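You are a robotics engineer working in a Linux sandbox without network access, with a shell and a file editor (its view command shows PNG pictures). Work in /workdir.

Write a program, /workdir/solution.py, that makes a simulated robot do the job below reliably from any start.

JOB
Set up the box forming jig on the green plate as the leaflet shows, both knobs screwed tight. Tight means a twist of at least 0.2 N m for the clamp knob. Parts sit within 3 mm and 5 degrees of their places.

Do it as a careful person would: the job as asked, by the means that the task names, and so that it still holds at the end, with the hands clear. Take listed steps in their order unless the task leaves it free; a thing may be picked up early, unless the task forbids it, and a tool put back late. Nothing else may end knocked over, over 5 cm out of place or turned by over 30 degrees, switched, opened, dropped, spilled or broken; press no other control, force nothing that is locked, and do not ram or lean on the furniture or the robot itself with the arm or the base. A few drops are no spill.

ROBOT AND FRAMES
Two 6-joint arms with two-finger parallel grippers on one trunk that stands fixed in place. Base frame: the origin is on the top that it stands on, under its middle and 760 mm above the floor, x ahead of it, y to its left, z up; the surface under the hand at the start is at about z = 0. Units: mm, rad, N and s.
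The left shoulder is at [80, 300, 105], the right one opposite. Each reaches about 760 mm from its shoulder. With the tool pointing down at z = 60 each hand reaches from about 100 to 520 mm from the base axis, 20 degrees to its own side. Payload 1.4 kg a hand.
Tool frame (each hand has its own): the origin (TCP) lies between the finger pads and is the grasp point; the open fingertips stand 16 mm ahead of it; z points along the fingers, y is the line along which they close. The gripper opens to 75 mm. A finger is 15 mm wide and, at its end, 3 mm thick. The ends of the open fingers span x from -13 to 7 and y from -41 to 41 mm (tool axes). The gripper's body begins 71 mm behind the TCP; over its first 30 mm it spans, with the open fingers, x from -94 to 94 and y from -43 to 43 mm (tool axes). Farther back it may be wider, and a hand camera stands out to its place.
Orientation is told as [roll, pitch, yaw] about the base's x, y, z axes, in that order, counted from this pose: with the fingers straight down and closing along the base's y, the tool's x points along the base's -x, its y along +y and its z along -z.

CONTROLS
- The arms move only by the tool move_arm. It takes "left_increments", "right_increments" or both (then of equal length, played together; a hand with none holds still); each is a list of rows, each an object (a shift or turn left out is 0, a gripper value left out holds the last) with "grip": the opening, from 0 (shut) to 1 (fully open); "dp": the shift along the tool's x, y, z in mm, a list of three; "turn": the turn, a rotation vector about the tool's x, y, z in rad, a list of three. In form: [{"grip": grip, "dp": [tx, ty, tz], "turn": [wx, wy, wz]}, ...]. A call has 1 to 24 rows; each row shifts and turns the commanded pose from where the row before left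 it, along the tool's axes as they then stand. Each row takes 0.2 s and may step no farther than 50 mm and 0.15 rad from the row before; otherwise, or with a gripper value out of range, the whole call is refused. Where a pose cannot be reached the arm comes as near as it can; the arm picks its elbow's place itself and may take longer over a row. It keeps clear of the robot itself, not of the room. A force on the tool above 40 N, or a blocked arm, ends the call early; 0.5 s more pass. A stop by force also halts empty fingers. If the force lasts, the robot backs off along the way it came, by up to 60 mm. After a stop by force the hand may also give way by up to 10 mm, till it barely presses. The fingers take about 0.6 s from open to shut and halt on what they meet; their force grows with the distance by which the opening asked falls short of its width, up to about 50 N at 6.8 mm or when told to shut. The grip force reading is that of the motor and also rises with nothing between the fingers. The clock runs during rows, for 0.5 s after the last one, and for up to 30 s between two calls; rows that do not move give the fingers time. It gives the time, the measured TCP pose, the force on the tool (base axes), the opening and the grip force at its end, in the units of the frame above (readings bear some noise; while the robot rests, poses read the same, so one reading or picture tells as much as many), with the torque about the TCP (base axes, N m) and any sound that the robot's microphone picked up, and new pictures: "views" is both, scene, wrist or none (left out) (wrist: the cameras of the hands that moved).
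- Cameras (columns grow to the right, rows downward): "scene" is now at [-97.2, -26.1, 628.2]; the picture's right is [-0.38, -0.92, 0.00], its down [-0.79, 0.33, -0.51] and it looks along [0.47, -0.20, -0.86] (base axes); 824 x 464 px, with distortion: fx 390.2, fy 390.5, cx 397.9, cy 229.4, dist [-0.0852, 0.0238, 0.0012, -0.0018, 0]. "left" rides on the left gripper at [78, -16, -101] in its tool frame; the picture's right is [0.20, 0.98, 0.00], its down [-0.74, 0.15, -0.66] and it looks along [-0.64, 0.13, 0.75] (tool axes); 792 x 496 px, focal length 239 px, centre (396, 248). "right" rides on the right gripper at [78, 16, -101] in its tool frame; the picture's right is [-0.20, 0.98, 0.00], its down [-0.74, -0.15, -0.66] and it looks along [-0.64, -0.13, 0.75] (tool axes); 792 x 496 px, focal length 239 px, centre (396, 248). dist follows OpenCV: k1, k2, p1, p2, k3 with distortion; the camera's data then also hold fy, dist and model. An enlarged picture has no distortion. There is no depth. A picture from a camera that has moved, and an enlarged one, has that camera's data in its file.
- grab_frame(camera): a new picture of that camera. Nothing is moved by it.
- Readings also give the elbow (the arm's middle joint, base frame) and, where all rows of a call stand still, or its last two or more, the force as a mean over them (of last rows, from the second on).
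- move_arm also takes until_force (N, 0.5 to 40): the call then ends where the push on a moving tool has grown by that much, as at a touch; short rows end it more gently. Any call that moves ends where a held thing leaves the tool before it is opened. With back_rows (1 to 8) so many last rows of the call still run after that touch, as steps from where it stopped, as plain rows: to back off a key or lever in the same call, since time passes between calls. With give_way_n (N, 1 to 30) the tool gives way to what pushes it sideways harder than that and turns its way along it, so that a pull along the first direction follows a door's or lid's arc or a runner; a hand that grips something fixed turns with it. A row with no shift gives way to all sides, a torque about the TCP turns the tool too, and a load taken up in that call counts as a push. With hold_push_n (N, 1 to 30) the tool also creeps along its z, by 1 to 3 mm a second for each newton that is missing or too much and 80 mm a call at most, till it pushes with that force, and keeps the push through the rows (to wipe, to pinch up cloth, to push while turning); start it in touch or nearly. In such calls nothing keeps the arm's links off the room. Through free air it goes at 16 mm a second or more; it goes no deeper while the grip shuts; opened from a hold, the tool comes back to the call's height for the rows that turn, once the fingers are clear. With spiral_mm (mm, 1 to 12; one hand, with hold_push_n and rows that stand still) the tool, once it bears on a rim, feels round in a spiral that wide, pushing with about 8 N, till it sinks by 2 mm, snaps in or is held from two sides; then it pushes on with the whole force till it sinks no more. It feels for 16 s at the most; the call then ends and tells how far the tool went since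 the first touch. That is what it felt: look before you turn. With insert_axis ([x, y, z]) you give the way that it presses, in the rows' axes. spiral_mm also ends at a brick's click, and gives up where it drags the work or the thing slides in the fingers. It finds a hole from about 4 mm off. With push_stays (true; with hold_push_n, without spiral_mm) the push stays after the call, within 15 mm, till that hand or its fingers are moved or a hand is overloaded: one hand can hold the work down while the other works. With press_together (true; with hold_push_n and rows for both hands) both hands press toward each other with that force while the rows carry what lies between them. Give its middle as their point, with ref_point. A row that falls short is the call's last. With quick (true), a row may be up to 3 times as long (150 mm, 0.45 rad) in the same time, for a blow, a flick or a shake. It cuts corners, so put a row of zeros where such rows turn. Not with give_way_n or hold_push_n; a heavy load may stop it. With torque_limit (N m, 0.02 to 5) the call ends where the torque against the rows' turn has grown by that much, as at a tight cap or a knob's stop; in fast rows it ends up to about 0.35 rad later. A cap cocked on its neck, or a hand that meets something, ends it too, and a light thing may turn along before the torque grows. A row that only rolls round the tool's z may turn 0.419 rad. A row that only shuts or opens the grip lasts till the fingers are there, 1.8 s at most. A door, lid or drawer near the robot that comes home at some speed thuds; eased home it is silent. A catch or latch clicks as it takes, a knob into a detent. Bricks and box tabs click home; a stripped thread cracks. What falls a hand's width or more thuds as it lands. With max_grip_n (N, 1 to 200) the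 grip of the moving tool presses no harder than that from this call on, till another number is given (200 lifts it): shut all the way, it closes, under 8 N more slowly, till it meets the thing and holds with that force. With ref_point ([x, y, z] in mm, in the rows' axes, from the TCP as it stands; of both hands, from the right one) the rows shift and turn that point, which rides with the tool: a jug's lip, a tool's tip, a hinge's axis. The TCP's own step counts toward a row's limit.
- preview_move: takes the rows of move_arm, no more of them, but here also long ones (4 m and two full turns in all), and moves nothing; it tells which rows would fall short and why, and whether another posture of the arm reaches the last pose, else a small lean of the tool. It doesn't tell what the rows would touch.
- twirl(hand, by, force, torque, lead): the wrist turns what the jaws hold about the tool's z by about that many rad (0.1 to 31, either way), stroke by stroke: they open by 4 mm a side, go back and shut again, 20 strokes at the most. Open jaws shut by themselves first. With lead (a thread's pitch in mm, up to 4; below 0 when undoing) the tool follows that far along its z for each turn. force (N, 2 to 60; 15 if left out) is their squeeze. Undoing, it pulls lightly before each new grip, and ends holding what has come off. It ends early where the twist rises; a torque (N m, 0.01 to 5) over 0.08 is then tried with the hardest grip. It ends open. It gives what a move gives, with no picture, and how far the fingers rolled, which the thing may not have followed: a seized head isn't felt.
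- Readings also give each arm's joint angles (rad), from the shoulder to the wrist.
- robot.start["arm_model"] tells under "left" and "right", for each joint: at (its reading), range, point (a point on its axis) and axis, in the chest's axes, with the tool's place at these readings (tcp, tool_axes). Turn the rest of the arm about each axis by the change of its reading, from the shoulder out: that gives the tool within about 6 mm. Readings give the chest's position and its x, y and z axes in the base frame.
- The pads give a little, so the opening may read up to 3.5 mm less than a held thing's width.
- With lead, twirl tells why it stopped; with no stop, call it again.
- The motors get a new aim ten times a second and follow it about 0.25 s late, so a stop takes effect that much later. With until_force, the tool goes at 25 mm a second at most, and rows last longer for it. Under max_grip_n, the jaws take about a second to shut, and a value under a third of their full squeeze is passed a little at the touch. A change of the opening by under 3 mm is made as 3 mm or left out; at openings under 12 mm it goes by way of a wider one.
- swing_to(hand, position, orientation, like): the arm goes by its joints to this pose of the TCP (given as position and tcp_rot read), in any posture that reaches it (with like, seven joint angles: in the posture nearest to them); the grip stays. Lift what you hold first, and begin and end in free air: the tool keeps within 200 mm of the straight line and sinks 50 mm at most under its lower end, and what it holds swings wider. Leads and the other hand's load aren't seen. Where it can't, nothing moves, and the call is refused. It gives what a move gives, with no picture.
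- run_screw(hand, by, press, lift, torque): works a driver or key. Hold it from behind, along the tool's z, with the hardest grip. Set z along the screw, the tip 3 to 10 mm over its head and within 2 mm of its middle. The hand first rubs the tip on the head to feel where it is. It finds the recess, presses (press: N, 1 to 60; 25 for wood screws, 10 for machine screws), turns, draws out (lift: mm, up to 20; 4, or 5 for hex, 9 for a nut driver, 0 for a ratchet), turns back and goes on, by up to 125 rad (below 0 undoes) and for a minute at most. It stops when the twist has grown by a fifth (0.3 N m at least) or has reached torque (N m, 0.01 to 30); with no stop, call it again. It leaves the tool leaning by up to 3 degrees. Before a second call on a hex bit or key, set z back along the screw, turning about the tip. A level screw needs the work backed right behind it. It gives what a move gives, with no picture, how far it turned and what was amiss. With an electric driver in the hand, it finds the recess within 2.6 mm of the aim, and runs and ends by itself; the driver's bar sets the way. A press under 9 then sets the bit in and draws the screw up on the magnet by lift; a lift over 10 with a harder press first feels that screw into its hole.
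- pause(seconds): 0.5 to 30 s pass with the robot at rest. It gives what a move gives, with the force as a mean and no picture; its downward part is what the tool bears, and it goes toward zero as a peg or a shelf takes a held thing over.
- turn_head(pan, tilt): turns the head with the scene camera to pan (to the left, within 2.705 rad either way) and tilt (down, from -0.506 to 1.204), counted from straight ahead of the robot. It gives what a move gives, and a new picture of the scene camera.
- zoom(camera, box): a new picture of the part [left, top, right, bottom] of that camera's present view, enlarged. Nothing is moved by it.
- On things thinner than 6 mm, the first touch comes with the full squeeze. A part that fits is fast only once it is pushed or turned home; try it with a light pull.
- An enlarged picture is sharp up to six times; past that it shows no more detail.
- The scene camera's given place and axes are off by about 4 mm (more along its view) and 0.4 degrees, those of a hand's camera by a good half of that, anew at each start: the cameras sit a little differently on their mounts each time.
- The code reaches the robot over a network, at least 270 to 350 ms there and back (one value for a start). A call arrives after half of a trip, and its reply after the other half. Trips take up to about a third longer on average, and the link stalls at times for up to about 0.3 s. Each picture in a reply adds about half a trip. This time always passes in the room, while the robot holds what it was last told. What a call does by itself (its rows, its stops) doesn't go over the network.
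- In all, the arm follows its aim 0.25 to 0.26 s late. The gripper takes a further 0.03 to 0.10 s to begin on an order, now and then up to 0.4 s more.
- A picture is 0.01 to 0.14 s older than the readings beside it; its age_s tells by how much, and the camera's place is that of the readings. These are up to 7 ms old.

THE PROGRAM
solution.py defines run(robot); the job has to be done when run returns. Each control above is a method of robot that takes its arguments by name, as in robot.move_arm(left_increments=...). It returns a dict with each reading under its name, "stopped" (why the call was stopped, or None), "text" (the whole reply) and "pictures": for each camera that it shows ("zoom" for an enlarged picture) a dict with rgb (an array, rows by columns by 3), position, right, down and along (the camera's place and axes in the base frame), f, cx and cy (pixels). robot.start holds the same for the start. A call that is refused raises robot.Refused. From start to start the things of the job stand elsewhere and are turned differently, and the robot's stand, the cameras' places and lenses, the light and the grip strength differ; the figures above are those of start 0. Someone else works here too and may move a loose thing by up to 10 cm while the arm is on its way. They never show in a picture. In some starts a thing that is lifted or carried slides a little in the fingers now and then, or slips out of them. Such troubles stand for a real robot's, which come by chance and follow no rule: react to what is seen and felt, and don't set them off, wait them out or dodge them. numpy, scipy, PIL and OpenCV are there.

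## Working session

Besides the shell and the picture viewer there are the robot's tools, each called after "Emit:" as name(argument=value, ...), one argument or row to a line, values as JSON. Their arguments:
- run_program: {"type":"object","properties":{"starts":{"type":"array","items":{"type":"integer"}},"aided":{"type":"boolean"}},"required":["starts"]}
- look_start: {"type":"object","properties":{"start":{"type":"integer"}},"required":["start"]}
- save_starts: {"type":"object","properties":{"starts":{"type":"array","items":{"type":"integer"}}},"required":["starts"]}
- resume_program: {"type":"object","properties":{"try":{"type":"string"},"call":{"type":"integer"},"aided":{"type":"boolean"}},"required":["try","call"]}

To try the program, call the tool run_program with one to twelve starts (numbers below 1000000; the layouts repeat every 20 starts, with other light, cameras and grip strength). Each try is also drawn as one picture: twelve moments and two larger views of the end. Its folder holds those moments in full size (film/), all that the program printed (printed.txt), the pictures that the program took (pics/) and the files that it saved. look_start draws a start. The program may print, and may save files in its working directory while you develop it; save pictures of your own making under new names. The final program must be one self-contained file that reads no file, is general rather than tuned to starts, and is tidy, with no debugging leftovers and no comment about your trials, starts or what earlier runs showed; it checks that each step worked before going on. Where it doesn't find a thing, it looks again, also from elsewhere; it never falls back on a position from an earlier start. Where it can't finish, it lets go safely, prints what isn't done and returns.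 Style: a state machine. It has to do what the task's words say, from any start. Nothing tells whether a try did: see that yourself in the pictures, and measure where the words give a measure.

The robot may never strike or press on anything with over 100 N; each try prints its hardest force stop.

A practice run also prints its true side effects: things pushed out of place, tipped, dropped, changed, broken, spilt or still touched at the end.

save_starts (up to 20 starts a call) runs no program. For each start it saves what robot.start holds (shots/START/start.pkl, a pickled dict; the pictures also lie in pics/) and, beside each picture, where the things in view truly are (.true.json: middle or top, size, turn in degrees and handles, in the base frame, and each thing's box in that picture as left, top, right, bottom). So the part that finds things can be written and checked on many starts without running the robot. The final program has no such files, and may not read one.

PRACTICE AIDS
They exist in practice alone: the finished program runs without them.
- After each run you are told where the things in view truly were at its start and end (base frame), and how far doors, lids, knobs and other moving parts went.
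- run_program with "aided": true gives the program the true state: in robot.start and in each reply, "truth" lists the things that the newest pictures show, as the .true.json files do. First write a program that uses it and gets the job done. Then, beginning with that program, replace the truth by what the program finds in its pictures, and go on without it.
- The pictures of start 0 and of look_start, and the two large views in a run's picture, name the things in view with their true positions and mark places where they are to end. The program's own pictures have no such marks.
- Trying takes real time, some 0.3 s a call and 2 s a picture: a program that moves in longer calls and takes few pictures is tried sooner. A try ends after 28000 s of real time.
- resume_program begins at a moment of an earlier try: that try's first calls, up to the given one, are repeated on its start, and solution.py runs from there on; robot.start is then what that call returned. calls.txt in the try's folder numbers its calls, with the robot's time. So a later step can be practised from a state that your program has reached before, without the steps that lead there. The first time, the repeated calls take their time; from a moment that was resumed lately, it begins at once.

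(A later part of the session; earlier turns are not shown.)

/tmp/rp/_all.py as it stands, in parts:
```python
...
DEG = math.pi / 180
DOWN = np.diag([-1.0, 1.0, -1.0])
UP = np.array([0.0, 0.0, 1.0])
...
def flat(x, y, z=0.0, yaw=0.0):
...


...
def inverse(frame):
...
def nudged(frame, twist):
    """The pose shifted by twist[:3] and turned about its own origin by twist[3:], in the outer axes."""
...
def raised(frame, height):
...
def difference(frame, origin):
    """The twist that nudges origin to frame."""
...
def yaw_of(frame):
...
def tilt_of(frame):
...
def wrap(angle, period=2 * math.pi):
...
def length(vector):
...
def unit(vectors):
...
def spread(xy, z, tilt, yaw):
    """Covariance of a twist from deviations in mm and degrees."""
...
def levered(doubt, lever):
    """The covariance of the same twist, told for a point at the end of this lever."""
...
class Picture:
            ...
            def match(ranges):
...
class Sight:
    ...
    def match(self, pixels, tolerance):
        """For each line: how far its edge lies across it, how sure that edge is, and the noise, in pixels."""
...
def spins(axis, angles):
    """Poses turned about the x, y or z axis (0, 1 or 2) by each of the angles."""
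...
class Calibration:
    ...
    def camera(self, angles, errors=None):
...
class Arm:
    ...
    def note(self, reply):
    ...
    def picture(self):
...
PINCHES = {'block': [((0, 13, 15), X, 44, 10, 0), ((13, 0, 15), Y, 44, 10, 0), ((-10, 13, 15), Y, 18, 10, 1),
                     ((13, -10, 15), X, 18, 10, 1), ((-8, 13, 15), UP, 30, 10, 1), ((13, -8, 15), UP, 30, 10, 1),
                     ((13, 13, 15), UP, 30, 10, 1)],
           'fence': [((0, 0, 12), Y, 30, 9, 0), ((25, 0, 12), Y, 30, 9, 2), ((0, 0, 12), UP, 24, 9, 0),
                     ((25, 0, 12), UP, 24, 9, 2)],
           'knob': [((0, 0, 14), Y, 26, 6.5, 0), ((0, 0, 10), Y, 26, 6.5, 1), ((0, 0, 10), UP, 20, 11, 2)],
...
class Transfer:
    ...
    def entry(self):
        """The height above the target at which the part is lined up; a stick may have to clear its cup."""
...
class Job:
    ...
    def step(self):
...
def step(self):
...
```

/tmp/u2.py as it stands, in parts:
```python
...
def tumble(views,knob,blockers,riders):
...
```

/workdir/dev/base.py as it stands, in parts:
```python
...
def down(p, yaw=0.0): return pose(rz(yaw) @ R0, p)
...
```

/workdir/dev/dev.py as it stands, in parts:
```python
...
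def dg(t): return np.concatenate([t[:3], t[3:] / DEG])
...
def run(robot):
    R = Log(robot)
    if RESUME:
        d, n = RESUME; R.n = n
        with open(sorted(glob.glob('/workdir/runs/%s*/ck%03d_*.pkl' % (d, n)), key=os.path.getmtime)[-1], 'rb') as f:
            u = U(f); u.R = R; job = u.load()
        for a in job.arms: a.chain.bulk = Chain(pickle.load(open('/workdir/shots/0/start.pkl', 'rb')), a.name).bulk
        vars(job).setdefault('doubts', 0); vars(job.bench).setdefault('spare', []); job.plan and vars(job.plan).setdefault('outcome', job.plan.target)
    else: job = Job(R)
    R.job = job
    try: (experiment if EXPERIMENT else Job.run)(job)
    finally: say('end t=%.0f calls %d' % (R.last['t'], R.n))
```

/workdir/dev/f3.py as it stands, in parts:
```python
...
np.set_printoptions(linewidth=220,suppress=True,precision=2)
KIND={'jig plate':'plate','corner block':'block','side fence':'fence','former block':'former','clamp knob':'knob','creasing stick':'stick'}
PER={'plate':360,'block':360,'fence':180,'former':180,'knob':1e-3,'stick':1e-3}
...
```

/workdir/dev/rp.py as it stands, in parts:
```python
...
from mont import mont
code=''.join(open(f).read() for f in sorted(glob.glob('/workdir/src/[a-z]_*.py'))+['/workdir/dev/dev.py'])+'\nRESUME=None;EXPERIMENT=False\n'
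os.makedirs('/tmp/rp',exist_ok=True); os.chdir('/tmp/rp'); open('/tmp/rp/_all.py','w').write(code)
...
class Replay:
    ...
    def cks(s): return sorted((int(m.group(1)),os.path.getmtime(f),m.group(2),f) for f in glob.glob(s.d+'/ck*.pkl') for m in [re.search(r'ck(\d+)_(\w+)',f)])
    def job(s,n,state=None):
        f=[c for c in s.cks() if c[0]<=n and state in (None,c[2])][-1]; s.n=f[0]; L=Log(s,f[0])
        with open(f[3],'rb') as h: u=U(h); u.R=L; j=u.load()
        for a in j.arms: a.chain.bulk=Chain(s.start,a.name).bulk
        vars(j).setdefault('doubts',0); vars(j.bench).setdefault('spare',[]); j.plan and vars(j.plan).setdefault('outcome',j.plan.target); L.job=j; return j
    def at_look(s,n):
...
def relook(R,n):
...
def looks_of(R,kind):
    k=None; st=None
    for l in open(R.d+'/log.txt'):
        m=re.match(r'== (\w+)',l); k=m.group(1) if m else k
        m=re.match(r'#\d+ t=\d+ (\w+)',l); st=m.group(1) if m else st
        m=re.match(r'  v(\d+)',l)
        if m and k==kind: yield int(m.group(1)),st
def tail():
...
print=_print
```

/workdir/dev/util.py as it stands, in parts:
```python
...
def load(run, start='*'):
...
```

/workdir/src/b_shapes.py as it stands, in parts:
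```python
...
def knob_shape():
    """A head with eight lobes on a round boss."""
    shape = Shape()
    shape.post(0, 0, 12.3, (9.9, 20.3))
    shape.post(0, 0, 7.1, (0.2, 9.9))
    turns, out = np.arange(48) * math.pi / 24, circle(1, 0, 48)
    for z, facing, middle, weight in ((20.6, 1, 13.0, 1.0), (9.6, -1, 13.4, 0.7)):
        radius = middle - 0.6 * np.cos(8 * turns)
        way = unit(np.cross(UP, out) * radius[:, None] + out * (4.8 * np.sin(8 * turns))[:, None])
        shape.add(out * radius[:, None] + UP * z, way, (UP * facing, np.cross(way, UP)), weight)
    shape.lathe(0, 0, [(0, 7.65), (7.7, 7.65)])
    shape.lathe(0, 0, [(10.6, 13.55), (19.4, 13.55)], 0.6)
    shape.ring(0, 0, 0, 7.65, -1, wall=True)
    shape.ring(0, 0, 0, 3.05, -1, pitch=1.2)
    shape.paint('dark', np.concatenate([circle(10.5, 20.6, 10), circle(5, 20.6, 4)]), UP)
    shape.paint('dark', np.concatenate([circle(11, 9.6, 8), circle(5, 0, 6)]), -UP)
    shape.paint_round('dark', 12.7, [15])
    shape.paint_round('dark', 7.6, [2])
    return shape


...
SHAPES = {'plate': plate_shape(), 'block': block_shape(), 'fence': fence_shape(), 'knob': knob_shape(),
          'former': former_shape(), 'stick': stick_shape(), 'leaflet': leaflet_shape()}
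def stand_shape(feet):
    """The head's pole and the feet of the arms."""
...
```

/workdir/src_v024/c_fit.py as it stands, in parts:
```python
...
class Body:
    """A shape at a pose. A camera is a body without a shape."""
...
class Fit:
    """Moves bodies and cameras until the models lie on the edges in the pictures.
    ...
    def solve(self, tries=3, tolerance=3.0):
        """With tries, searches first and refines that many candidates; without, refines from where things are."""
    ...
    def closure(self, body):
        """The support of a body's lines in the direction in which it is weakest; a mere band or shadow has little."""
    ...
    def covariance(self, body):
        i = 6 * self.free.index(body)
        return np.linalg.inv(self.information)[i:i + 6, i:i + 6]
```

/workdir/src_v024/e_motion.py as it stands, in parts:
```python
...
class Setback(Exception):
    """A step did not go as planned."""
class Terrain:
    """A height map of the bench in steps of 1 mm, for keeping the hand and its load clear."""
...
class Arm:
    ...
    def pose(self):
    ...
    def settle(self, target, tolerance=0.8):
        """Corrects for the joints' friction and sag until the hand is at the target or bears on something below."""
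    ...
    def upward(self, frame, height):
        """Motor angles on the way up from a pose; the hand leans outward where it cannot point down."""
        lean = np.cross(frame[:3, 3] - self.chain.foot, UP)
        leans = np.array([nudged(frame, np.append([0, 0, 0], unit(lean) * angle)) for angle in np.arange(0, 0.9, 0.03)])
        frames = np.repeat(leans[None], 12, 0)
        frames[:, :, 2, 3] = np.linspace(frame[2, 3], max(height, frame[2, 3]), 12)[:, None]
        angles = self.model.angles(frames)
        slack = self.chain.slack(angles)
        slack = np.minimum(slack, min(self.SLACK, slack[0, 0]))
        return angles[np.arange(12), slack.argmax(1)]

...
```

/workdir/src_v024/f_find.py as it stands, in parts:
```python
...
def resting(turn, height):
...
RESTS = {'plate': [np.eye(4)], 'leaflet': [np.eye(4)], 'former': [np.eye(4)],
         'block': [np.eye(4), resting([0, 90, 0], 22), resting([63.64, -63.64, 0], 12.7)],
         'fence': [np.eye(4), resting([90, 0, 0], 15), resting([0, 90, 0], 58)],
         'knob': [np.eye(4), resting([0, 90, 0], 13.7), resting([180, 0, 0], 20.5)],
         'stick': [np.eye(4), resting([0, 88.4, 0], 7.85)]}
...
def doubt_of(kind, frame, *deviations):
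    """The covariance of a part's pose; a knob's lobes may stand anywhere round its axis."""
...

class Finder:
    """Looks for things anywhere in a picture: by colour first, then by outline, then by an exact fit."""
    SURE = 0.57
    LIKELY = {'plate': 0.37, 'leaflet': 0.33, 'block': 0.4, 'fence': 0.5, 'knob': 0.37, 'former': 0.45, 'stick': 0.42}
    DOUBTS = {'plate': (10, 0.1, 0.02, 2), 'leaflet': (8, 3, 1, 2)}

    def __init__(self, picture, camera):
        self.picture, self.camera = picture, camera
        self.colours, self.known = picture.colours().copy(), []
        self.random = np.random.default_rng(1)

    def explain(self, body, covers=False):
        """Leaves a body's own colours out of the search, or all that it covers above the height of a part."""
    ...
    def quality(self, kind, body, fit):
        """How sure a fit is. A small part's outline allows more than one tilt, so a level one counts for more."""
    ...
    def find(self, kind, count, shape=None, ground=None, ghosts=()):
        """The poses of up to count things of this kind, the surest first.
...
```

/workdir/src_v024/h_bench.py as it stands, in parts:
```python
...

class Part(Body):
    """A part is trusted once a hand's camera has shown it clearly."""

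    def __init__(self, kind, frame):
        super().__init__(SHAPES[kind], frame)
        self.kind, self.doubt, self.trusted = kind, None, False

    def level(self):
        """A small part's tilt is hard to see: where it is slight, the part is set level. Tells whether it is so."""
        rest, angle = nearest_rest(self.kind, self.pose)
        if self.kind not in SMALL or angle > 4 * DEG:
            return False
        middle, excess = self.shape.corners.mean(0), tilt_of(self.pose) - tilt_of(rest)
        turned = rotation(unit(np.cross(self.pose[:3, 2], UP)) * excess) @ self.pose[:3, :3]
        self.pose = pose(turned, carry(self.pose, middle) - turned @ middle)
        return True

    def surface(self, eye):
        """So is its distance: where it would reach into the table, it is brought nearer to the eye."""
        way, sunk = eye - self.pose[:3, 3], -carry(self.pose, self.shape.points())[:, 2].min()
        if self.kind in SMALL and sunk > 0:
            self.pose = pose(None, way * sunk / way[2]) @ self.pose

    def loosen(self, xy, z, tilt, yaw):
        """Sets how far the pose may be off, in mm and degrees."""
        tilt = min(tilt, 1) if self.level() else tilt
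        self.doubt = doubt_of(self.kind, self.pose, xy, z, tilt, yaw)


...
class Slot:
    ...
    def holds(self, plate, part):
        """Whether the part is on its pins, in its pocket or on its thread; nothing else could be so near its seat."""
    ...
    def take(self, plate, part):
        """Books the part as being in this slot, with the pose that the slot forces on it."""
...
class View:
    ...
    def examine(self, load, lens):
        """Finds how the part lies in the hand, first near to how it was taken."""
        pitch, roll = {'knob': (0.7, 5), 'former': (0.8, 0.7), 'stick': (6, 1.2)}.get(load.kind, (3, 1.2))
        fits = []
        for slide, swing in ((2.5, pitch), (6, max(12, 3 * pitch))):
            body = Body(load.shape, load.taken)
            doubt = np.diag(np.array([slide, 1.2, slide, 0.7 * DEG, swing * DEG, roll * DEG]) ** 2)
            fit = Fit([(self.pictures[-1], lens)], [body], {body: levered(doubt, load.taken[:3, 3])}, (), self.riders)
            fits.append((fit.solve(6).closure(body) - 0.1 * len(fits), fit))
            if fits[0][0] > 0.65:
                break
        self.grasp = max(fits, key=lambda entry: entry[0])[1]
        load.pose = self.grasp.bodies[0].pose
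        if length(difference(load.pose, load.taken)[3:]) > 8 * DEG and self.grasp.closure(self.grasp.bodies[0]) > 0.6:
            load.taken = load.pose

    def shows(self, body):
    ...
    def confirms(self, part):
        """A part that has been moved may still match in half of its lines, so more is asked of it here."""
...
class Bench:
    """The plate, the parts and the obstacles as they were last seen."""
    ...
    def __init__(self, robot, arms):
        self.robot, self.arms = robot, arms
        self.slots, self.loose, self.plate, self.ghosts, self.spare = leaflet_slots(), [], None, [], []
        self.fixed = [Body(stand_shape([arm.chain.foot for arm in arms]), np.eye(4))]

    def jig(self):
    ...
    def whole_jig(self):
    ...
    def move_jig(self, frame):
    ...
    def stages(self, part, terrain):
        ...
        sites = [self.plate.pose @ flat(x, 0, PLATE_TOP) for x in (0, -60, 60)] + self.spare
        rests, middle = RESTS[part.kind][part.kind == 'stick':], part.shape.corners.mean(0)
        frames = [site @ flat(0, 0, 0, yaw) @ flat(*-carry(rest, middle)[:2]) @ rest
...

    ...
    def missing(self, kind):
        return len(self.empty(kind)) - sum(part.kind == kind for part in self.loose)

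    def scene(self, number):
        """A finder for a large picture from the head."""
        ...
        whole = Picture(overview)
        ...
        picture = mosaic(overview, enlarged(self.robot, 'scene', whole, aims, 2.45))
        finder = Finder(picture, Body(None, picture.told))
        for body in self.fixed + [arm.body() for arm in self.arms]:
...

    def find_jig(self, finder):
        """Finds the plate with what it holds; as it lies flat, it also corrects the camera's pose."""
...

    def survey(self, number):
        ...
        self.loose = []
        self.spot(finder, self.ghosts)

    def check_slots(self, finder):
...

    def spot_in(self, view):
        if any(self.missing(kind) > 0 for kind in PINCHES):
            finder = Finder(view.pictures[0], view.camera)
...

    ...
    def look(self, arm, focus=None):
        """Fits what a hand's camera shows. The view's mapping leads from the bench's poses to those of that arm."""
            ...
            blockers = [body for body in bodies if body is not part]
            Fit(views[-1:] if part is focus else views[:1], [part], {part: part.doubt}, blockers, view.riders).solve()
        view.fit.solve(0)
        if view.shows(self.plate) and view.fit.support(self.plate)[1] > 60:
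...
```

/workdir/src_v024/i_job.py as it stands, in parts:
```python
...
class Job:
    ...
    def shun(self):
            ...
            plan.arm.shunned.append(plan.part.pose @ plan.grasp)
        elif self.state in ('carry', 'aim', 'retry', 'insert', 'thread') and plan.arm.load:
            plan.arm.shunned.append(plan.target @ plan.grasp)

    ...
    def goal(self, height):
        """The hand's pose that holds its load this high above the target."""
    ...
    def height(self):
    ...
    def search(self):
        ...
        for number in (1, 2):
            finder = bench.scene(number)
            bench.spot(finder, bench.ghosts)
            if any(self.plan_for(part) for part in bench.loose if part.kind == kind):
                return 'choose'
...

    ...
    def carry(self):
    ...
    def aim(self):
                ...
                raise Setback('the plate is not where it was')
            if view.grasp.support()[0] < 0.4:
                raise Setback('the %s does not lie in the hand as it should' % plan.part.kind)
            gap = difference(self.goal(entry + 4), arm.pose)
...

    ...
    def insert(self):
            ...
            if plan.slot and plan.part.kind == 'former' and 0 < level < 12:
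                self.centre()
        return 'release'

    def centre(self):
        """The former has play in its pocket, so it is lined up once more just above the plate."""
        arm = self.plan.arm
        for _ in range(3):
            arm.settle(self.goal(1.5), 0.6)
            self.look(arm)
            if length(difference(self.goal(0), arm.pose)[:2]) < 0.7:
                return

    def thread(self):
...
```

```bash
cd /workdir && python3 - <<'E'
def sub(p,a,b):
    s=open(p).read(); assert s.count(a)==1,(p,a,s.count(a)); open(p,'w').write(s.replace(a,b))
sub('src/b_shapes.py',"((20.6, 1, 13.0, 1.0), (9.6, -1, 13.4, 0.7))","((20.6, 1, 13.1, 1.0), (9.6, -1, 13.45, 0.7))")
sub('src/b_shapes.py',"[(10.6, 13.55), (19.4, 13.55)]","[(10.6, 13.6), (19.4, 13.6)]")
sub('src/c_fit.py',"""        return np.linalg.inv(self.information)[i:i + 6, i:i + 6]


""","""        return np.linalg.inv(self.information)[i:i + 6, i:i + 6]


""")
# finder
sub('src/f_find.py',"'knob': [np.eye(4), resting([0, 90, 0], 13.7), resting([180, 0, 0], 20.5)],",
 "'knob': [np.eye(4), resting([0, 90, 0], 13.7), resting([180, 0, 0], 20.8), resting([0, 52, 0], 6.0)],")
sub('src/f_find.py',"DOUBTS = {'plate': (10, 0.1, 0.02, 2),","DOUBTS = {'plate': (10, 8, 0.4, 2),")
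sub('src/f_find.py','''class Finder:
''','''def tumble(views, knob, blockers, riders):
    """The best fit of a knob in any attitude round its middle; it may lean on something or lie askew in the jaws."""
    def fitted(frame):
        body = Body(knob.shape, frame)
        doubt = levered(doubt_of('knob', frame, 2.5, 3, 9, 9), -13 * frame[:3, 2])
        return Fit(views, [body], {body: doubt}, blockers, riders).solve(2)

    middle, tilts = pose(None, carry(knob.pose, 13 * UP)), zip(range(0, 181, 30), (1, 6, 10, 12, 10, 6, 1))
    fits = [fitted(middle @ spins(2, turn) @ spins(1, tilt * DEG) @ flat(0, 0, -13))
            for tilt, count in tilts for turn in np.arange(count) * 2 * math.pi / count]
    frames = [knob.pose] + [fit.bodies[0].pose for fit in sorted(fits, key=lambda fit: -fit.score)[:4]]
    return max(map(fitted, frames), key=lambda fit: fit.score)


class Finder:
''')
# motion
sub('src/e_motion.py','''        """Motor angles on the way up from a pose; the hand leans outward where it cannot point down."""
        lean = np.cross(frame[:3, 3] - self.chain.foot, UP)
        leans = np.array([nudged(frame, np.append([0, 0, 0], unit(lean) * angle)) for angle in np.arange(0, 0.9, 0.03)])
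''','''        """Motor angles on the way up from a pose; the hand leans and then moves outward where it has to."""
        out = unit((frame[:3, 3] - self.chain.foot) * [1, 1, 0])
        leans = np.array([nudged(frame, np.append(out * 150 * max(share - 0.6, 0), np.cross(out, UP) * min(share, 0.9)))
                          for share in np.arange(0, 1.8, 0.03)])
''')
# bench
sub('src/h_bench.py','''        self.grasp = max(fits, key=lambda entry: entry[0])[1]
''','''        self.grasp = max(fits, key=lambda entry: entry[0])[1]
        if load.kind == 'knob' and self.grasp.closure(self.grasp.bodies[0]) < CLEAR:
            fit = tumble(self.grasp.views, self.grasp.bodies[0], (), self.riders)
            self.grasp = fit if fit.score > self.grasp.score + 6 else self.grasp
''')
sub('src/h_bench.py','''class Part(Body):
''','''CLEAR = 0.62  # A knob's outline matches at least so well where its attitude is right.


class Part(Body):
''')
sub('src/h_bench.py',"rests, middle = RESTS[part.kind][part.kind == 'stick':],","rests, middle = RESTS[part.kind][part.kind == 'stick':3],")
sub('src/h_bench.py','''            Fit(views[-1:] if part is focus else views[:1], [part], {part: part.doubt}, blockers, view.riders).solve()
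''','''            chosen = views[-1:] if part is focus else views[:1]
            fit = Fit(chosen, [part], {part: part.doubt}, blockers, view.riders).solve()
            if part is focus and part in near and part.kind == 'knob' and fit.closure(part) < CLEAR:
                part.pose = tumble(chosen, part, blockers, view.riders).bodies[0].pose
                part.loosen(1.5, 1.5, 2, 3)
                view.fit = Fit(views, bodies, {**doubts, part: part.doubt}, others, view.riders)
''')
s=open('src/h_bench.py').read()
a=s.index('    def find_jig(self, finder):'); b=s.index('    def spot_in(self, view):')
s=s[:a]+'''    def jig_near(self, finder):
        """The pose at which the head's camera shows the jig, in a list that is empty unless it is about where it was."""
        jig = self.whole_jig()
        fit = Fit([(finder.picture, finder.camera)], [jig], {jig: spread(6, 8, 0.4, 2)}, finder.known).solve()
        support, seen = fit.support()
        return [jig.pose] * bool(support > 0.45 and seen > 100)

    def align(self, finder, seen, tolerance):
        """The plate lies flat, and where it was unless it is seen farther off; that corrects the camera's pose."""
        eye = finder.camera.pose[:3, 3]
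        frame = flat(*(eye + (seen[:3, 3] - eye) * eye[2] / (eye[2] - seen[2, 3]))[:2], 0, yaw_of(seen))
        self.plate = self.plate or Body(SHAPES['plate'], frame)
        if length(difference(frame, self.plate.pose) * [1, 1, 0, 0, 0, 150]) > tolerance:
            self.move_jig(frame)
        finder.camera.pose = self.plate.pose @ inverse(seen) @ finder.camera.pose

    def survey(self, number):
        """Looks at everything anew from the head, with the arms out of the way."""
        finder = self.scene(number)
        seen = self.jig_near(finder) if self.plate else []
        if not seen:
            seen = finder.find('plate', 1, self.whole_jig().shape if self.plate else None)
            if not seen:
                raise Setback('the plate is not in sight')
            finder.known.pop()
        self.align(finder, seen[0], 12 if number % len(self.HEAD_VIEWS) else 2.5)
        if len(self.fixed) == 1:
            self.fixed += [Body(SHAPES['leaflet'], frame) for frame in finder.find('leaflet', 1)]
            finder.explain(self.fixed[-1], covers=True)
        self.loose, blockers = [], list(finder.known)
        self.fill_slots(finder)
        self.spot(finder)
        if self.clear_slots(finder, blockers + self.loose):
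            self.spot(finder)

    def glance(self, number):
        """Looks for the missing parts from one of the head's other poses."""
        finder = self.scene(number)
        for seen in self.jig_near(finder):
            self.align(finder, seen, np.inf)
        self.spot(finder)

    def fill_slots(self, finder):
        """Books parts that sit in the slots next to be filled."""
        empty = [slot for slot in self.slots if not slot.part]
        for slot in [slot for slot in empty if slot.kind == empty[0].kind]:
            part = Part(slot.kind, raised(self.plate.pose @ slot.frame, slot.entry * bool(slot.twist) / 2))
            play = {'knob': (0.5, 2, 1), 'former': (1.5, 0.3, 0.2), 'stick': (0.3, 0.3, 1)}
            part.loosen(*play.get(slot.kind, (0.4, 0.3, 0.2)), 0.5)
            fit = Fit([(finder.picture, finder.camera)], [part], {part: part.doubt}, finder.known + self.jig()).solve()
            if finder.quality(slot.kind, part, fit) > 0.45 and slot.holds(self.plate, part):
                slot.take(self.plate, part)

    def clear_slots(self, finder, blockers):
        """Empties the slots whose parts are neither seen nor hidden, and tells whether there were any."""
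        seated = [slot for slot in self.slots if slot.part]
        doubts = {body: spread(0.3, 0.3, 0.1, 0.3) for body in self.jig()[1:]}
        fit = Fit([(finder.picture, finder.camera)], self.jig(), doubts, blockers).solve(0) if seated else None
        gone = [slot for slot in seated if fit.support(slot.part)[0] < 0.3 and fit.support(slot.part)[1] > 35]
        for slot in gone:
            slot.part, slot.done = None, False
        return bool(gone)

    def spot(self, finder):
        """Looks for the parts that are missing."""
        for body in self.jig() + self.loose:
            finder.explain(body)
        ground = Terrain(self.jig(), floor=0)
        for kind in ('former', 'stick', 'block', 'fence', 'knob'):
            for frame in finder.find(kind, self.missing(kind), None, ground, self.ghosts) if self.missing(kind) else ():
                part = Part(kind, frame)
                part.loosen(3, 2, 4, 4)
                sight = np.append(unit(finder.camera.pose[:3, 3] - frame[:3, 3]) * 5, [0, 0, 0])
                part.doubt += np.outer(sight, sight)
                if not any(slot.part and slot.holds(self.plate, part) for slot in self.slots):
                    self.loose.append(part)

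'''+s[b:]
open('src/h_bench.py','w').write(s)
sub('src/h_bench.py',"            self.spot(finder, self.ghosts)\n","            self.spot(finder)\n")
sub('src/h_bench.py',"        return len(self.empty(kind)) - sum(part.kind == kind for part in self.loose)","        return max(0, len(self.empty(kind)) - sum(part.kind == kind for part in self.loose))")
sub('src/h_bench.py',"if any(self.missing(kind) > 0 for kind in PINCHES):","if any(map(self.missing, PINCHES)):")
# job
sub('src/i_job.py','''            finder = bench.scene(number)
            bench.spot(finder, bench.ghosts)
''','''            bench.glance(number)
''')
sub('src/i_job.py','''            if view.grasp.support()[0] < 0.4:
''','''            askew = plan.slot and plan.slot.twist and tilt_of(self.goal(0) @ pose(DOWN)) > 12 * DEG
            if view.grasp.support()[0] < 0.4 or askew:
''')
sub('src/i_job.py','''                self.centre()
        return 'release'

    def centre(self):
        """The former has play in its pocket, so it is lined up once more just above the plate."""
        arm = self.plan.arm
        for _ in range(3):
            arm.settle(self.goal(1.5), 0.6)
            self.look(arm)
            if length(difference(self.goal(0), arm.pose)[:2]) < 0.7:
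                return
''','''                return 'centre'
        return 'release'

    def centre(self):
        """The former has play in its pocket and a push would shift it, so it is lined up just above the plate."""
        arm = self.plan.arm
        for _ in range(4):
            arm.settle(self.goal(0.7), 0.6)
            self.look(arm)
            if length(difference(self.goal(0), arm.pose)[:2]) < 0.7 and self.height() < 2:
                break
        return 'release' if self.height() < 4 else 'retry'
''')
sub('src/i_job.py',"('carry', 'aim', 'retry', 'insert', 'thread')","('carry', 'aim', 'retry', 'insert', 'centre', 'thread')")
E
python3 /tmp/u1.py | tail -24 | head -20; cat /tmp/q8.py | head -40
```

```text
 [ 1.04 -1.82  1.9   0.16  0.63 -0.26]
 [ 1.07 -1.86  1.91  0.15  0.71 -0.19]
 [ 1.07 -1.86  1.9   0.15  0.73 -0.19]
 [ 1.06 -1.86  1.88  0.15  0.75 -0.19]
 [ 1.05 -1.87  1.86  0.14  0.78 -0.2 ]
 [ 1.05 -1.87  1.84  0.14  0.8  -0.2 ]]
[0.04 0.05 0.04 0.05 0.04 0.04 0.04 0.06 0.06 0.06 0.06 0.07]
[[ 0.87 -1.58  1.85  0.17  0.38 -0.61]
 [ 0.9  -1.65  1.86  0.16  0.43 -0.53]
 [ 0.94 -1.71  1.87  0.16  0.49 -0.46]
 [ 1.   -1.78  1.88  0.16  0.56 -0.35]
 [ 1.05 -1.84  1.9   0.17  0.65 -0.24]
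 [ 1.07 -1.86  1.89  0.15  0.73 -0.19]
 [ 1.06 -1.86  1.86  0.16  0.75 -0.19]
 [ 1.05 -1.87  1.84  0.15  0.8  -0.2 ]
 [ 1.04 -1.87  1.81  0.15  0.82 -0.2 ]
 [ 1.03 -1.87  1.77  0.16  0.84 -0.21]
 [ 1.02 -1.87  1.74  0.17  0.87 -0.22]
 [ 1.01 -1.87  1.72  0.13  0.91 -0.24]]
[0.04 0.04 0.04 0.04 0.04 0.06 0.04 0.06 0.05 0.04 0.04 0.07]
exec(open('/workdir/dev/rp.py').read())
for d in sorted(glob.glob('/workdir/runs/02[0-4]_*'))[int(sys.argv[1])::2]:
    try: R=Replay(os.path.basename(d)); j=R.job(0,'survey')
    except Exception as e: continue
    n=min(k for k,v in R.R.items() if v[0]=='turn_head'); R.n=n-1
    for m in range(1,n):
        for a in j.arms:
            if a.name+'_increments' in R.R[m][1]: a.note(R.R[m][2])
    f=j.bench.scene(0); shape=SHAPES['plate']; C=f.candidates(shape,np.eye(4),0,0,False,3); out=[]
    for dev in((10,.1,.02,2),(10,8,.4,2)):
        qs=[]
        for frame in C:
            body=Body(shape,frame); fit=Fit([(f.picture,f.camera)],[body],{body:spread(*dev)},f.known).solve(5)
            qs.append((f.quality('plate',body,fit),body.pose[2,3],tilt_of(body.pose)/DEG))
        qs.sort(reverse=True); out.append('%.2f/%.2f z%.1f t%.1f'%(qs[0][0],qs[1][0],*qs[0][1:]))
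    print(d[-8:],*out,sep=' | ',flush=True)
```

```bash
cd /workdir && python3 - <<'E'
def sub(p,a,b):
    s=open(p).read(); assert s.count(a)==1,(p,a,s.count(a)); open(p,'w').write(s.replace(a,b))
sub('src/h_bench.py','''                part.pose = tumble(chosen, part, blockers, view.riders).bodies[0].pose
                part.loosen(1.5, 1.5, 2, 3)
                view.fit = Fit(views, bodies, {**doubts, part: part.doubt}, others, view.riders)
''','''                part.pose = tumble(chosen, part, blockers, view.riders).bodies[0].pose
                view.fit.origin[view.fit.free.index(part)] = part.pose
''')
E
cat > /tmp/u3.py <<'E'
exec(open('/workdir/dev/rp.py').read())
os.makedirs('/tmp/rp/p%s'%sys.argv[1],exist_ok=True); os.chdir('/tmp/rp/p%s'%sys.argv[1])
def truth(L):
    d=json.load(open('/workdir/shots/%d/pics/000_scene.true.json'%L))['things']
    return d
for d in sorted(glob.glob('/workdir/runs/02[0-4]_*'))[int(sys.argv[1])::2]:
    if '022_' in d: continue
    R=Replay(os.path.basename(d)); j=R.job(0,'survey')
    n=min(k for k,v in R.R.items() if v[0]=='turn_head'); R.n=n-1
    for m in range(1,n):
        for a in j.arms:
            if a.name+'_increments' in R.R[m][1]: a.note(R.R[m][2])
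    t0=time.time()
    try: j.bench.survey(0)
    except Exception as e: print(d,repr(e)); continue
    b=j.bench; L=open('log.txt').read(); os.remove('log.txt')
    old=[l for l in open(d+'/log.txt') if re.match(r'  s\d+',l)][0]
    f=lambda s:re.findall(r'knob (\[.*?\] t\d+ q[\d.]+)',s)
    T=[t for t in truth(int(d.split('start')[-1])%20) if t['name']=='jig plate'][0]
    print(d[-8:],'%.0fs'%(time.time()-t0),'plate err',b.plate.pose[:2,3]-T['centre'][:2],'%.1f'%(wrap(yaw_of(b.plate.pose)-T['yaw']*DEG)/DEG),len(b.fixed),[k for k in PINCHES if b.missing(k)],*f(L),'OLD',*[x.split('] ')[1] for x in f(old)],'minq',min(re.findall(r' q([\d.]+)',L)),flush=True)
E
export OMP_NUM_THREADS=1; (timeout 570 python3 /tmp/u3.py 0 > /tmp/o1.txt 2>&1 & timeout 570 python3 /tmp/u3.py 1 > /tmp/o2.txt 2>&1; wait); cat /tmp/o1.txt /tmp/o2.txt | cut -c1-190
```

```text
_start44 10s plate err [1.9 4.5] -0.0 2 [] [ 242. -283.    7.] t0 q0.68 [ 215. -237.    8.] t0 q0.66 OLD t0 q0.72 t0 q0.72 minq 0.00
_start66 12s plate err [ 7.5 -1.1] 0.0 2 [] [ 221. -292.    7.] t0 q0.65 [ 220. -344.    7.] t0 q0.62 OLD t0 q0.70 t0 q0.66 minq 0.00
_start72 11s plate err [-7.8  0.5] 0.3 2 [] [ 207. -341.    7.] t0 q0.70 [ 207. -393.    7.] t0 q0.68 OLD t0 q0.74 t0 q0.72 minq 0.52
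_start75 14s plate err [ 1.6 -6. ] 0.2 2 [] [ 215. -399.    7.] t0 q0.60 [ 187. -349.   21.] t90 q0.51 OLD t0 q0.65 t90 q0.51 minq 0.51
_start61 12s plate err [1.4 2.2] -0.1 2 [] [ 214. -239.    8.] t0 q0.64 [ 243. -286.    8.] t0 q0.64 OLD t0 q0.66 t0 q0.65 minq 0.00
_start76 8s plate err [ 1.7 -1.2] 0.1 2 [] [ 215. -343.    7.] t0 q0.71 [ 215. -395.    7.] t0 q0.66 OLD t0 q0.70 t0 q0.68 minq 0.62
_start79 9s plate err [ -5.6 -11.1] -0.4 2 [] [ 201. -356.    7.] t0 q0.66 [ 199. -407.    8.] t0 q0.58 OLD t0 q0.65 t0 q0.59 minq 0.00
_start95 14s plate err [-9.3 -6. ] -0.5 2 [] [ 202. -398.    7.] t0 q0.67 [ 173. -347.   23.] t90 q0.49 OLD t0 q0.67 t90 q0.46 minq 0.49
start118 14s plate err [-6.9  6. ] 0.1 2 [] [ 207. -335.    7.] t0 q0.70 [ 180. -389.   19.] t90 q0.50 OLD t0 q0.68 minq 0.50
_start80 9s plate err [ 3.1 -2.1] -0.9 2 [] [ 262. -310.    6.] t0 q0.67 [ 215. -243.    7.] t0 q0.63 OLD t0 q0.67 t0 q0.64 minq 0.00
_start90 8s plate err [-0.5 -2.9] -0.4 2 [] [ 213. -344.    8.] t0 q0.64 [ 213. -397.    7.] t0 q0.61 OLD t0 q0.64 t0 q0.61 minq 0.57
_start98 15s plate err [1.8 1.4] -0.1 2 ['knob'] [ 215. -340.    7.] t0 q0.67 OLD t0 q0.65 t90 q0.45 minq 0.57
start102 9s plate err [ 4.1 -0.9] -0.7 2 [] [ 215. -341.    7.] t0 q0.70 [ 214. -393.    7.] t0 q0.65 OLD t0 q0.71 t0 q0.66 minq 0.60
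start107 8s plate err [-1.9  7.1] -0.0 2 [] [ 260. -375.    6.] t0 q0.70 [ 211. -386.    7.] t0 q0.67 OLD t0 q0.70 t0 q0.68 minq 0.00
start111 19s plate err [ 1.  -0.4] 0.1 2 [] [ 214. -342.    7.] t0 q0.70 [ 214. -394.    7.] t0 q0.70 OLD t0 q0.71 t0 q0.69 minq 0.00
start114 8s plate err [-2.5 -1.4] 0.3 2 [] [ 207. -348.    7.] t0 q0.65 [ 207. -400.    7.] t0 q0.62 OLD t0 q0.64 t0 q0.61 minq 0.59
_start65 16s plate err [-2.8 -0.6] -0.2 2 [] [ 210. -292.    7.] t0 q0.65 [ 267. -409.    6.] t0 q0.51 OLD t0 q0.70 t0 q0.52 minq 0.51
_start69 11s plate err [ 6.  -0.1] -0.4 2 [] [ 218. -291.    7.] t0 q0.68 [ 216. -342.    9.] t0 q0.00 OLD t0 q0.73 t0 q0.69 minq 0.00
_start74 8s plate err [-3.3 -2.3] 0.2 2 [] [ 206. -348.    7.] t0 q0.63 [ 205. -401.    7.] t0 q0.60 OLD t0 q0.67 t0 q0.63 minq 0.57
_start77 16s plate err [3.7 1. ] -0.2 2 [] [ 256. -310.    7.] t0 q0.68 [ 188. -225.   21.] t90 q0.49 OLD t0 q0.70 t90 q0.52 minq 0.00
_start68 8s plate err [ 2.9 -1.8] 0.1 2 [] [ 217. -393.    7.] t0 q0.69 [ 216. -445.    7.] t0 q0.65 OLD t0 q0.71 t0 q0.68 minq 0.59
_start78 14s plate err [-2.7  6.4] -0.3 2 [] [ 209. -334.    7.] t0 q0.64 [ 175. -378.   18.] t101 q0.37 OLD t0 q0.61 t96 q0.37 minq 0.37
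_start92 8s plate err [ 1.4 -3.2] -0.3 2 [] [ 214. -397.    7.] t0 q0.70 [ 214. -344.    7.] t0 q0.68 OLD t0 q0.70 t0 q0.70 minq 0.61
_start97 14s plate err [-3.3  6. ] 0.2 2 [] [ 251. -305.    7.] t0 q0.67 [ 182. -220.   21.] t90 q0.54 OLD t0 q0.68 t90 q0.47 minq 0.54
start115 14s plate err [3.9 1.1] 0.1 2 [] [ 217. -393.    7.] t0 q0.64 [ 189. -342.   21.] t90 q0.51 OLD t0 q0.64 t90 q0.46 minq 0.51
start135 14s plate err [2.8 0.4] -0.2 2 [] [ 215. -393.    7.] t0 q0.69 [ 187. -343.   21.] t90 q0.53 OLD t0 q0.70 t90 q0.45 minq 0.53
_start83 8s plate err [-1.7  0.1] 0.0 2 [] [ 383. -225.    7.] t0 q0.71 [ 235. -230.    6.] t0 q0.70 OLD t0 q0.72 t0 q0.70 minq 0.60
_start93 8s plate err [ 3.1 -3.3] 0.4 2 [] [ 216. -345.    6.] t0 q0.70 [ 216. -397.    7.] t0 q0.66 OLD t0 q0.69 t0 q0.67 minq 0.59
start101 8s plate err [-0.2  0.6] 0.1 2 [] [ 242. -289.    7.] t0 q0.66 [ 213. -240.    8.] t0 q0.65 OLD t0 q0.67 t0 q0.67 minq 0.57
start104 8s plate err [4.4 1.6] -0.4 2 [] [ 217. -239.    8.] t0 q0.64 [ 244. -286.    6.] t0 q0.60 OLD t0 q0.62 t0 q0.61 minq 0.58
start108 8s plate err [-7.2 -2.4] -0.4 2 [] [ 205. -393.    7.] t0 q0.69 [ 204. -446.    7.] t0 q0.66 OLD t0 q0.71 t0 q0.68 minq 0.60
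start112 8s plate err [-4.3 -2.5] 0.1 2 [] [ 209. -344.    7.] t0 q0.71 [ 209. -396.    7.] t0 q0.68 OLD t0 q0.68 t0 q0.68 minq 0.00
```

```bash
cd /workdir && cat > /tmp/u4.py <<'E'
exec(open('/workdir/dev/rp.py').read())
E=[]
for d in sorted(glob.glob('/workdir/runs/02[134]_*')):
    R=Replay(os.path.basename(d)); c=R.cks(); n=[x for x in c if x[2]=='choose'][0][0]; j=R.job(n,'choose'); j2=R.job(200)
    T=[t for t in json.load(open('/workdir/shots/%d/pics/000_scene.true.json'%(int(d.split('start')[-1])%20)))['things'] if t['name']=='jig plate'][0]
    M=j.bench.plate.pose@inverse(flat(*T['centre'][:2],0,T['yaw']*DEG)); a=j.arms[1]
    true=carry(M,a.chain.foot)-a.chain.foot
    E.append([true[:2],a.model.errors[:2]-true[:2],j2.arms[1].model.errors[:2]-true[:2]])
    print(d[-8:],*E[-1])
print(np.sqrt((np.array(E)**2).mean(0)))
E
python3 /tmp/u4.py | tail -28
```

```text
_start61 [-0.2  1.2] [7.2 0.5] [3.1 2.6]
_start68 [-1.3  0.6] [-0.4 -1.4] [ 2.5 -1.1]
_start76 [2.5 1.2] [-4.2  1. ] [-1.3 -0.6]
_start78 [0.1 2.7] [ 8.2 -0.3] [10.   1.4]
_start79 [-6.9 -3.6] [ 3.1 -4.7] [ 2.1 -1.1]
_start92 [-5.3  0.4] [ 6.  -2.7] [13.3 -0.1]
_start95 [-2.8 -4.9] [ 5.7 -2.5] [ 8.9 -2.7]
_start97 [-0.7  5.1] [11.  1.] [11.6  2.5]
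start115 [0.1 1.1] [ 7.4 -2.9] [10.  -2.5]
start118 [-1.2  4.1] [ 6.9 -0.3] [10.1  1.4]
start135 [ 0.5 -0. ] [ 8.2 -4.2] [10.8 -2.2]
_start80 [-0.9  0. ] [-4.9 -1.9] [-8.3 -2.4]
_start83 [1.9 3.6] [11.2  1.7] [17.4 -0.7]
_start90 [ 4.7 -1.2] [-7.3 -1.9] [-5.8 -3.8]
_start93 [-0.2 -1. ] [10.  -0.2] [10.   0.7]
_start98 [2.1 2. ] [7.9 1.1] [10.1  1.7]
start101 [-2.8  1.7] [ 6.3 -0.3] [4.7 3.3]
start102 [-0.1  0.2] [ 9.3 -0.6] [13.8  1.3]
start104 [-2.1  4.1] [16.9 -7. ] [21.6 -7.5]
start107 [ 3.6 -0.2] [-2.3  3.5] [-3.4  3.9]
start108 [-2.8 -1.8] [ 3.4 -1.3] [ 2.5 -1.1]
start111 [1.7 1.3] [-1.3  2.8] [ 2.6 -0.8]
start112 [-5.1 -0.4] [ 9.5 -2.7] [11.8 -0.4]
start114 [ 0.2 -2.4] [-3.6  0.1] [-1.4 -2.8]
[[2.8 2.4]
 [7.7 2.6]
 [9.8 2.5]]
```

```bash
cd /workdir && python3 - <<'E'
def sub(p,a,b):
    s=open(p).read(); assert s.count(a)==1,(p,a,s.count(a)); open(p,'w').write(s.replace(a,b))
p='src/h_bench.py'
s=open(p).read()
a=s.index('    def jig_near(self, finder):'); b=s.index('        if len(self.fixed) == 1:')
s=s[:a]+'''    def find_plate(self, finder):
        found = finder.find('plate', 1, self.whole_jig().shape if self.plate else None)
        if not found:
            raise Setback('the plate is not in sight')
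        return finder.known.pop().pose

    def calibrate_head(self, finder):
        """The plate lies flat on the table, which shows how the head's camera truly sits on its mount."""
        seen = self.find_plate(finder)
        self.plate = Body(SHAPES['plate'], flat(*seen[:2, 3], 0, yaw_of(seen)))
        doubts = {finder.camera: spread(4, 6, 0.4, 0.4), self.plate: spread(15, 0.05, 0.01, 2)}
        fit = Fit([(finder.picture, finder.camera)], [self.plate], doubts, finder.known)
        finder.camera.pose = self.plate.pose @ inverse(seen) @ finder.camera.pose
        fit.solve(0)
        self.mount = inverse(finder.picture.told) @ finder.camera.pose

    def jig_near(self, finder):
        """The pose at which the head's camera shows the jig, if that is about where it was."""
        jig = self.whole_jig()
        fit = Fit([(finder.picture, finder.camera)], [jig], {jig: spread(6, 3, 0.3, 2)}, finder.known).solve()
        support, seen = fit.support()
        return jig.pose if support > 0.45 and seen > 100 else None

    def align(self, finder, seen, tolerance):
        """Where the jig is seen farther off than the tolerance, it has moved; the rest is the camera's error."""
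        frame = flat(*seen[:2, 3], 0, yaw_of(seen))
        if length(difference(frame, self.plate.pose) * [1, 1, 0, 0, 0, 150]) > tolerance:
            self.move_jig(frame)
        finder.camera.pose = self.plate.pose @ inverse(seen) @ finder.camera.pose

    def survey(self, number):
        """Looks at everything anew from the head, with the arms out of the way."""
        finder = self.scene(number)
        if self.plate:
            seen, tolerance = self.jig_near(finder), 12 if number % len(self.HEAD_VIEWS) else 3
            self.align(finder, self.find_plate(finder) if seen is None else seen, tolerance)
        else:
            self.calibrate_head(finder)
'''+s[b:]
open(p,'w').write(s)
sub(p,'''        for seen in self.jig_near(finder):
            self.align(finder, seen, np.inf)
''','''        seen = self.jig_near(finder)
        if seen is not None:
            self.align(finder, seen, np.inf)
''')
sub(p,"finder = Finder(picture, Body(None, picture.told))","finder = Finder(picture, Body(None, picture.told @ self.mount))")
sub(p,"        self.fixed = [Body(stand_shape([arm.chain.foot for arm in arms]), np.eye(4))]\n","        self.fixed, self.mount = [Body(stand_shape([arm.chain.foot for arm in arms]), np.eye(4))], np.eye(4)\n")
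sub('dev/rp.py',"vars(j.bench).setdefault('spare',[]);","vars(j.bench).setdefault('spare',[]); vars(j.bench).setdefault('mount',np.eye(4)); [vars(a).setdefault('touching',False) for a in j.arms];")
sub('dev/dev.py',"vars(job.bench).setdefault('spare', []);","vars(job.bench).setdefault('spare', []); vars(job.bench).setdefault('mount', np.eye(4));")
E
cat > /tmp/u5.py <<'E'
exec(open('/workdir/dev/rp.py').read())
os.makedirs('/tmp/rp/p%s'%sys.argv[1],exist_ok=True); os.chdir('/tmp/rp/p%s'%sys.argv[1])
Bench.spot=lambda *a:None; Bench.fill_slots=lambda *a:None; Bench.clear_slots=lambda *a:None
def goto(R,j,n0):
    n=min(k for k,v in R.R.items() if v[0]=='turn_head' and k>n0); R.n=j.robot.n=n-1
    for m in range(n0+1,n):
        for a in j.arms:
            if a.name+'_increments' in R.R[m][1]: a.note(R.R[m][2])
    return R.R[n][1]
for d in sorted(glob.glob('/workdir/runs/02[134]_*'))[int(sys.argv[1])::2]:
    R=Replay(os.path.basename(d)); j=R.job(0,'survey'); goto(R,j,0); j.bench.fixed.append(j.bench.fixed[0]); j.bench.survey(0); b=j.bench
    T=[t for t in json.load(open('/workdir/shots/%d/pics/000_scene.true.json'%(int(d.split('start')[-1])%20)))['things'] if t['name']=='jig plate'][0]
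    out=[d[-8:],'err',b.plate.pose[:2,3]-T['centre'][:2]]
    for c in [c for c in R.cks() if c[2] in('inspect','survey') and c[0]>0][-1:]:
        k=R.job(c[0],c[2])
        try: kw=goto(R,k,c[0])
        except ValueError: continue
        k.bench.mount=b.mount; k.bench.move_jig(b.plate.pose); f=k.bench.scene(0); seen=k.bench.jig_near(f)
        out+=[c[0],c[2],None if seen is None else dg(difference(seen,b.plate.pose))]
    print(*out,flush=True)
E
export OMP_NUM_THREADS=1; (timeout 570 python3 /tmp/u5.py 0 > /tmp/o1.txt 2>&1 & timeout 570 python3 /tmp/u5.py 1 > /tmp/o2.txt 2>&1; wait); cat /tmp/o1.txt /tmp/o2.txt | cut -c1-190
```

```text
_start61 err [0.2 0.5] 478 inspect [-2.1  0.5  2.5 -0.   0.2  0. ]
_start76 err [2.5 1.7] 523 inspect [-1.   0.8  0.8 -0.4  0.1 -0.1]
_start79 err [-5.8 -5. ] 479 inspect [-0.9  0.6  0.7 -0.6 -0.  -0.2]
_start95 err [-0.4 -7.7] 722 inspect [-1.   0.4  0.8  0.1 -0.1  0.2]
start115 err [-0.6  1.5] 750 inspect [-1.5  0.8  1.4 -0.7  0.2 -0.3]
start135 err [ 0.7 -1. ] 608 inspect [-1.6  0.9  2.1 -0.2 -0.1 -0. ]
_start83 err [2.2 4.1] 477 inspect [-1.8  0.   2.8 -0.2  0.3 -0.2]
_start93 err [-1.7  0.6] 469 inspect [-0.1  0.5  0.1 -0.2 -0.   0.1]
start101 err [-3.5  2.2] 550 inspect [-1.3  0.6  1.5 -0.2  0.1 -0.1]
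start104 err [-1.   2.9]
start108 err [-1.6 -3.5] 540 inspect [-1.1  0.7  0.8 -0.3 -0.2 -0.1]
start112 err [-5.3  0.1] 554 inspect [-1.6  1.1  2.1 -0.3  0.2 -0. ]
_start68 err [-1.9  1.1] 464 inspect [-0.7  0.4  0.2 -0.4 -0.  -0.2]
_start78 err [1.2 1. ] 720 inspect [-0.7  0.3  0.6  0.2 -0.2  0.2]
_start92 err [-5.5 -0.6] 469 inspect [-1.4  1.   1.3 -0.3  0.1 -0.1]
_start97 err [-1.4  5.9] 509 inspect [-0.8  0.2  0.8 -0.3  0.  -0.1]
start118 err [-0.9  4.5] 507 inspect [-0.6  0.8  0.6 -0.2  0.1 -0.1]
_start80 err [ 3.4 -3.1] 499 inspect [ 0.5 -0.  -1.1 -0.1 -0.1  0. ]
_start90 err [ 6.4 -2.5] 487 inspect [-0.8  0.5  0.7 -0.3  0.  -0.1]
_start98 err [2.5 1.5] 539 inspect [-2.9  1.5  3.3 -0.3  0.4 -0.1]
start102 err [ 1.4 -2.8] 538 inspect [-2.   1.1  2.3 -0.3  0.  -0.2]
start107 err [4.1 0.7] 574 inspect [-0.9  0.5  1.  -0.2 -0.1 -0.1]
start111 err [1.6 1.7] 897 survey [-0.7  0.3  1.1 -0.5 -0.5 -0.1]
start114 err [-0.2 -1.3] 479 inspect [-1.   0.5  1.4  0.1 -0.1 -0. ]
```

```bash
cd /workdir && python3 - <<'E'
def sub(p,a,b):
    s=open(p).read(); assert s.count(a)==1,(p,a,s.count(a)); open(p,'w').write(s.replace(a,b))
p='src/h_bench.py'
sub(p,'''        frame = flat(*seen[:2, 3], 0, yaw_of(seen))
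        if length(''','''        sight = seen[:3, 3] - finder.camera.pose[:3, 3]
        frame = flat(*(seen[:3, 3] - sight * seen[2, 3] / sight[2])[:2], 0, yaw_of(seen))
        if length(''')
sub(p,"else 3\n","else 2.5\n")
E
cat > /tmp/u6.py <<'E'
exec(open('/workdir/dev/rp.py').read())
R=Replay('024_start111'); j=R.job(644,'survey')
n=min(k for k,v in R.R.items() if v[0]=='turn_head' and k>644)
for m in range(645,n):
    for a in j.arms:
        if a.name+'_increments' in R.R[m][1]: a.note(R.R[m][2])
R.n=j.robot.n=n-1
j.bench.survey(0); print([(s.kind,s.done) for s in j.bench.slots]); j.state='choose'; j.step(); tail()
for d,ns in (('024_start111',(249,252,261,267,389,400,405)),('024_start104',(377,381,385,514)),('023_start115',(444,499,524))):
    R=Replay(d)
    for n in ns:
        j,a,f,V=relook(R,n)
        if a.load: print(n,'held closure %.2f'%V.grasp.closure(V.grasp.bodies[0]), 'tilt',tilt_of(j.goal(0)@pose(DOWN))/DEG)
        else: print(n,'closure %.2f'%V.fit.closure(f),V.confirms(f))
tail()
E
python3 /tmp/u6.py | cut -c1-200
```

```text
[('block', True), ('block', True), ('block', True), ('block', True), ('fence', True), ('fence', True), ('knob', True), ('knob', True), ('former', False), ('stick', False)]
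  s650 9.0s plate [ 244. -156.   -0.] -96.0 | former [ 265. -177.   42.] t26 q0.76 | stick [ 218. -451.    3.] t0 q0.00 
  seated 0.77/187 0.00/0 0.74/110 0.82/117 0.78/122 0.80/134 0.00/0 0.45/69 0.00/0
#650 t=1168 choose
== former right cost 1.1 w 20 steep 26 from [ 265.1 -176.6   42.3] to [ 244. -156.    8.] slot 0.2s
249 closure 0.50 True
252 closure 0.42 False
261 held closure 0.79 tilt 53.75604644807447
267 held closure 0.79 tilt 53.94536797733063
389 closure 0.69 True
400 held closure 0.72 tilt 0.6289156739430581
405 held closure 0.70 tilt 0.6751398401347171
377 closure 0.73 True
381 closure 0.75 True
385 closure 0.67 True
514 closure 0.60 True
444 closure 0.64 True
499 closure 0.62 True
524 closure 0.70 True
  v249 5.1s plate 0.63/104 C [ 0.4  0.5  0.1 -0.  -0.1 -0.1] focus 0.61/127 at [ 207.2 -364.8    5. ] tilt 5.7 
  v252 5.5s plate 0.52/81 C [ 0.5  0.6 -0.1 -0.   0.  -0. ] focus 0.49/202 at [ 200.8 -373.5   31. ] tilt 122.6 
  v261 4.4s plate 0.77/228 C [-0.   0.6 -0.3  0.   0.1  0. ] held 0.81/54 slip [-0.  0.  0.  0.  0.  0.] off [  8.6  12.   27.9  44.5 -30.2   3.2] 
  v267 4.1s plate 0.79/192 C [-0.2  0.3 -0.4  0.   0.1  0.2] held 0.82/53 slip [ 0. -0.  0.  0.  0.  0.] off [  7.2  10.2  16.4  44.3 -31.1   0.6] 
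  v389 1.1s plate 0.65/112 C [ 0.7  0.2  0.1  0.  -0.1 -0. ] focus 0.72/130 at [ 211.5 -366.8    8.7] tilt 0.0 
  v400 0.7s plate 0.75/270 C [-0.   0.4 -0.2 -0.1 -0.1  0.1] held 0.76/58 slip [-0.6  0.3  2.3 -0.1  0.7  0.4] off [ 1.6 -1.3 19.6  0.   0.7 -0.1] 
  v405 0.7s plate 0.76/228 C [ 0.3  0.3 -0.4 -0.  -0.1 -0.1] held 0.75/58 slip [-0.7  0.3  2.4 -0.1  0.8  0.7] off [-0.7 -0.2 10.4  0.2  0.8 -0.6] 
  v377 4.8s plate 0.82/169 C [ 0.1  0.8  0.9  0.   0.2 -0. ] focus 0.76/212 at [ 254.4 -161.2   22.1] tilt 116.0 
  v381 4.9s plate 0.83/202 C [0.3 0.2 1.  0.1 0.1 0.2] focus 0.77/212 at [ 254.1 -160.7   22.2] tilt 115.9 
  v385 4.3s plate 0.85/165 C [ 1.8  0.1 -0.4  0.  -0.1  0.1] focus 0.73/138 at [ 254.2 -159.7   24. ] tilt 116.4 
  v514 4.6s plate 0.81/202 C [ 0.4 -0.1 -0.1  0.1 -0.  -0. ] focus 0.66/139 at [223.6 -73.7  18.9] tilt 90.0 
  v444 4.4s plate 0.80/302 C [ 2.   0.6 -0.3  0.  -0.2  0.1] focus 0.67/158 at [ 263.6 -122.7   14. ] tilt 52.0 
  v499 4.0s plate 0.82/358 C [ 2.4 -0.5 -0.7  0.  -0.3 -0.1] focus 0.68/137 at [ 263.2 -122.5   14. ] tilt 52.0 
  v524 0.7s plate 0.80/221 C [ 2.9 -0.3  0.4 -0.2 -0.2  0.1] focus 0.76/100 at [ 263.9 -116.3   13.6] tilt 37.7 
```

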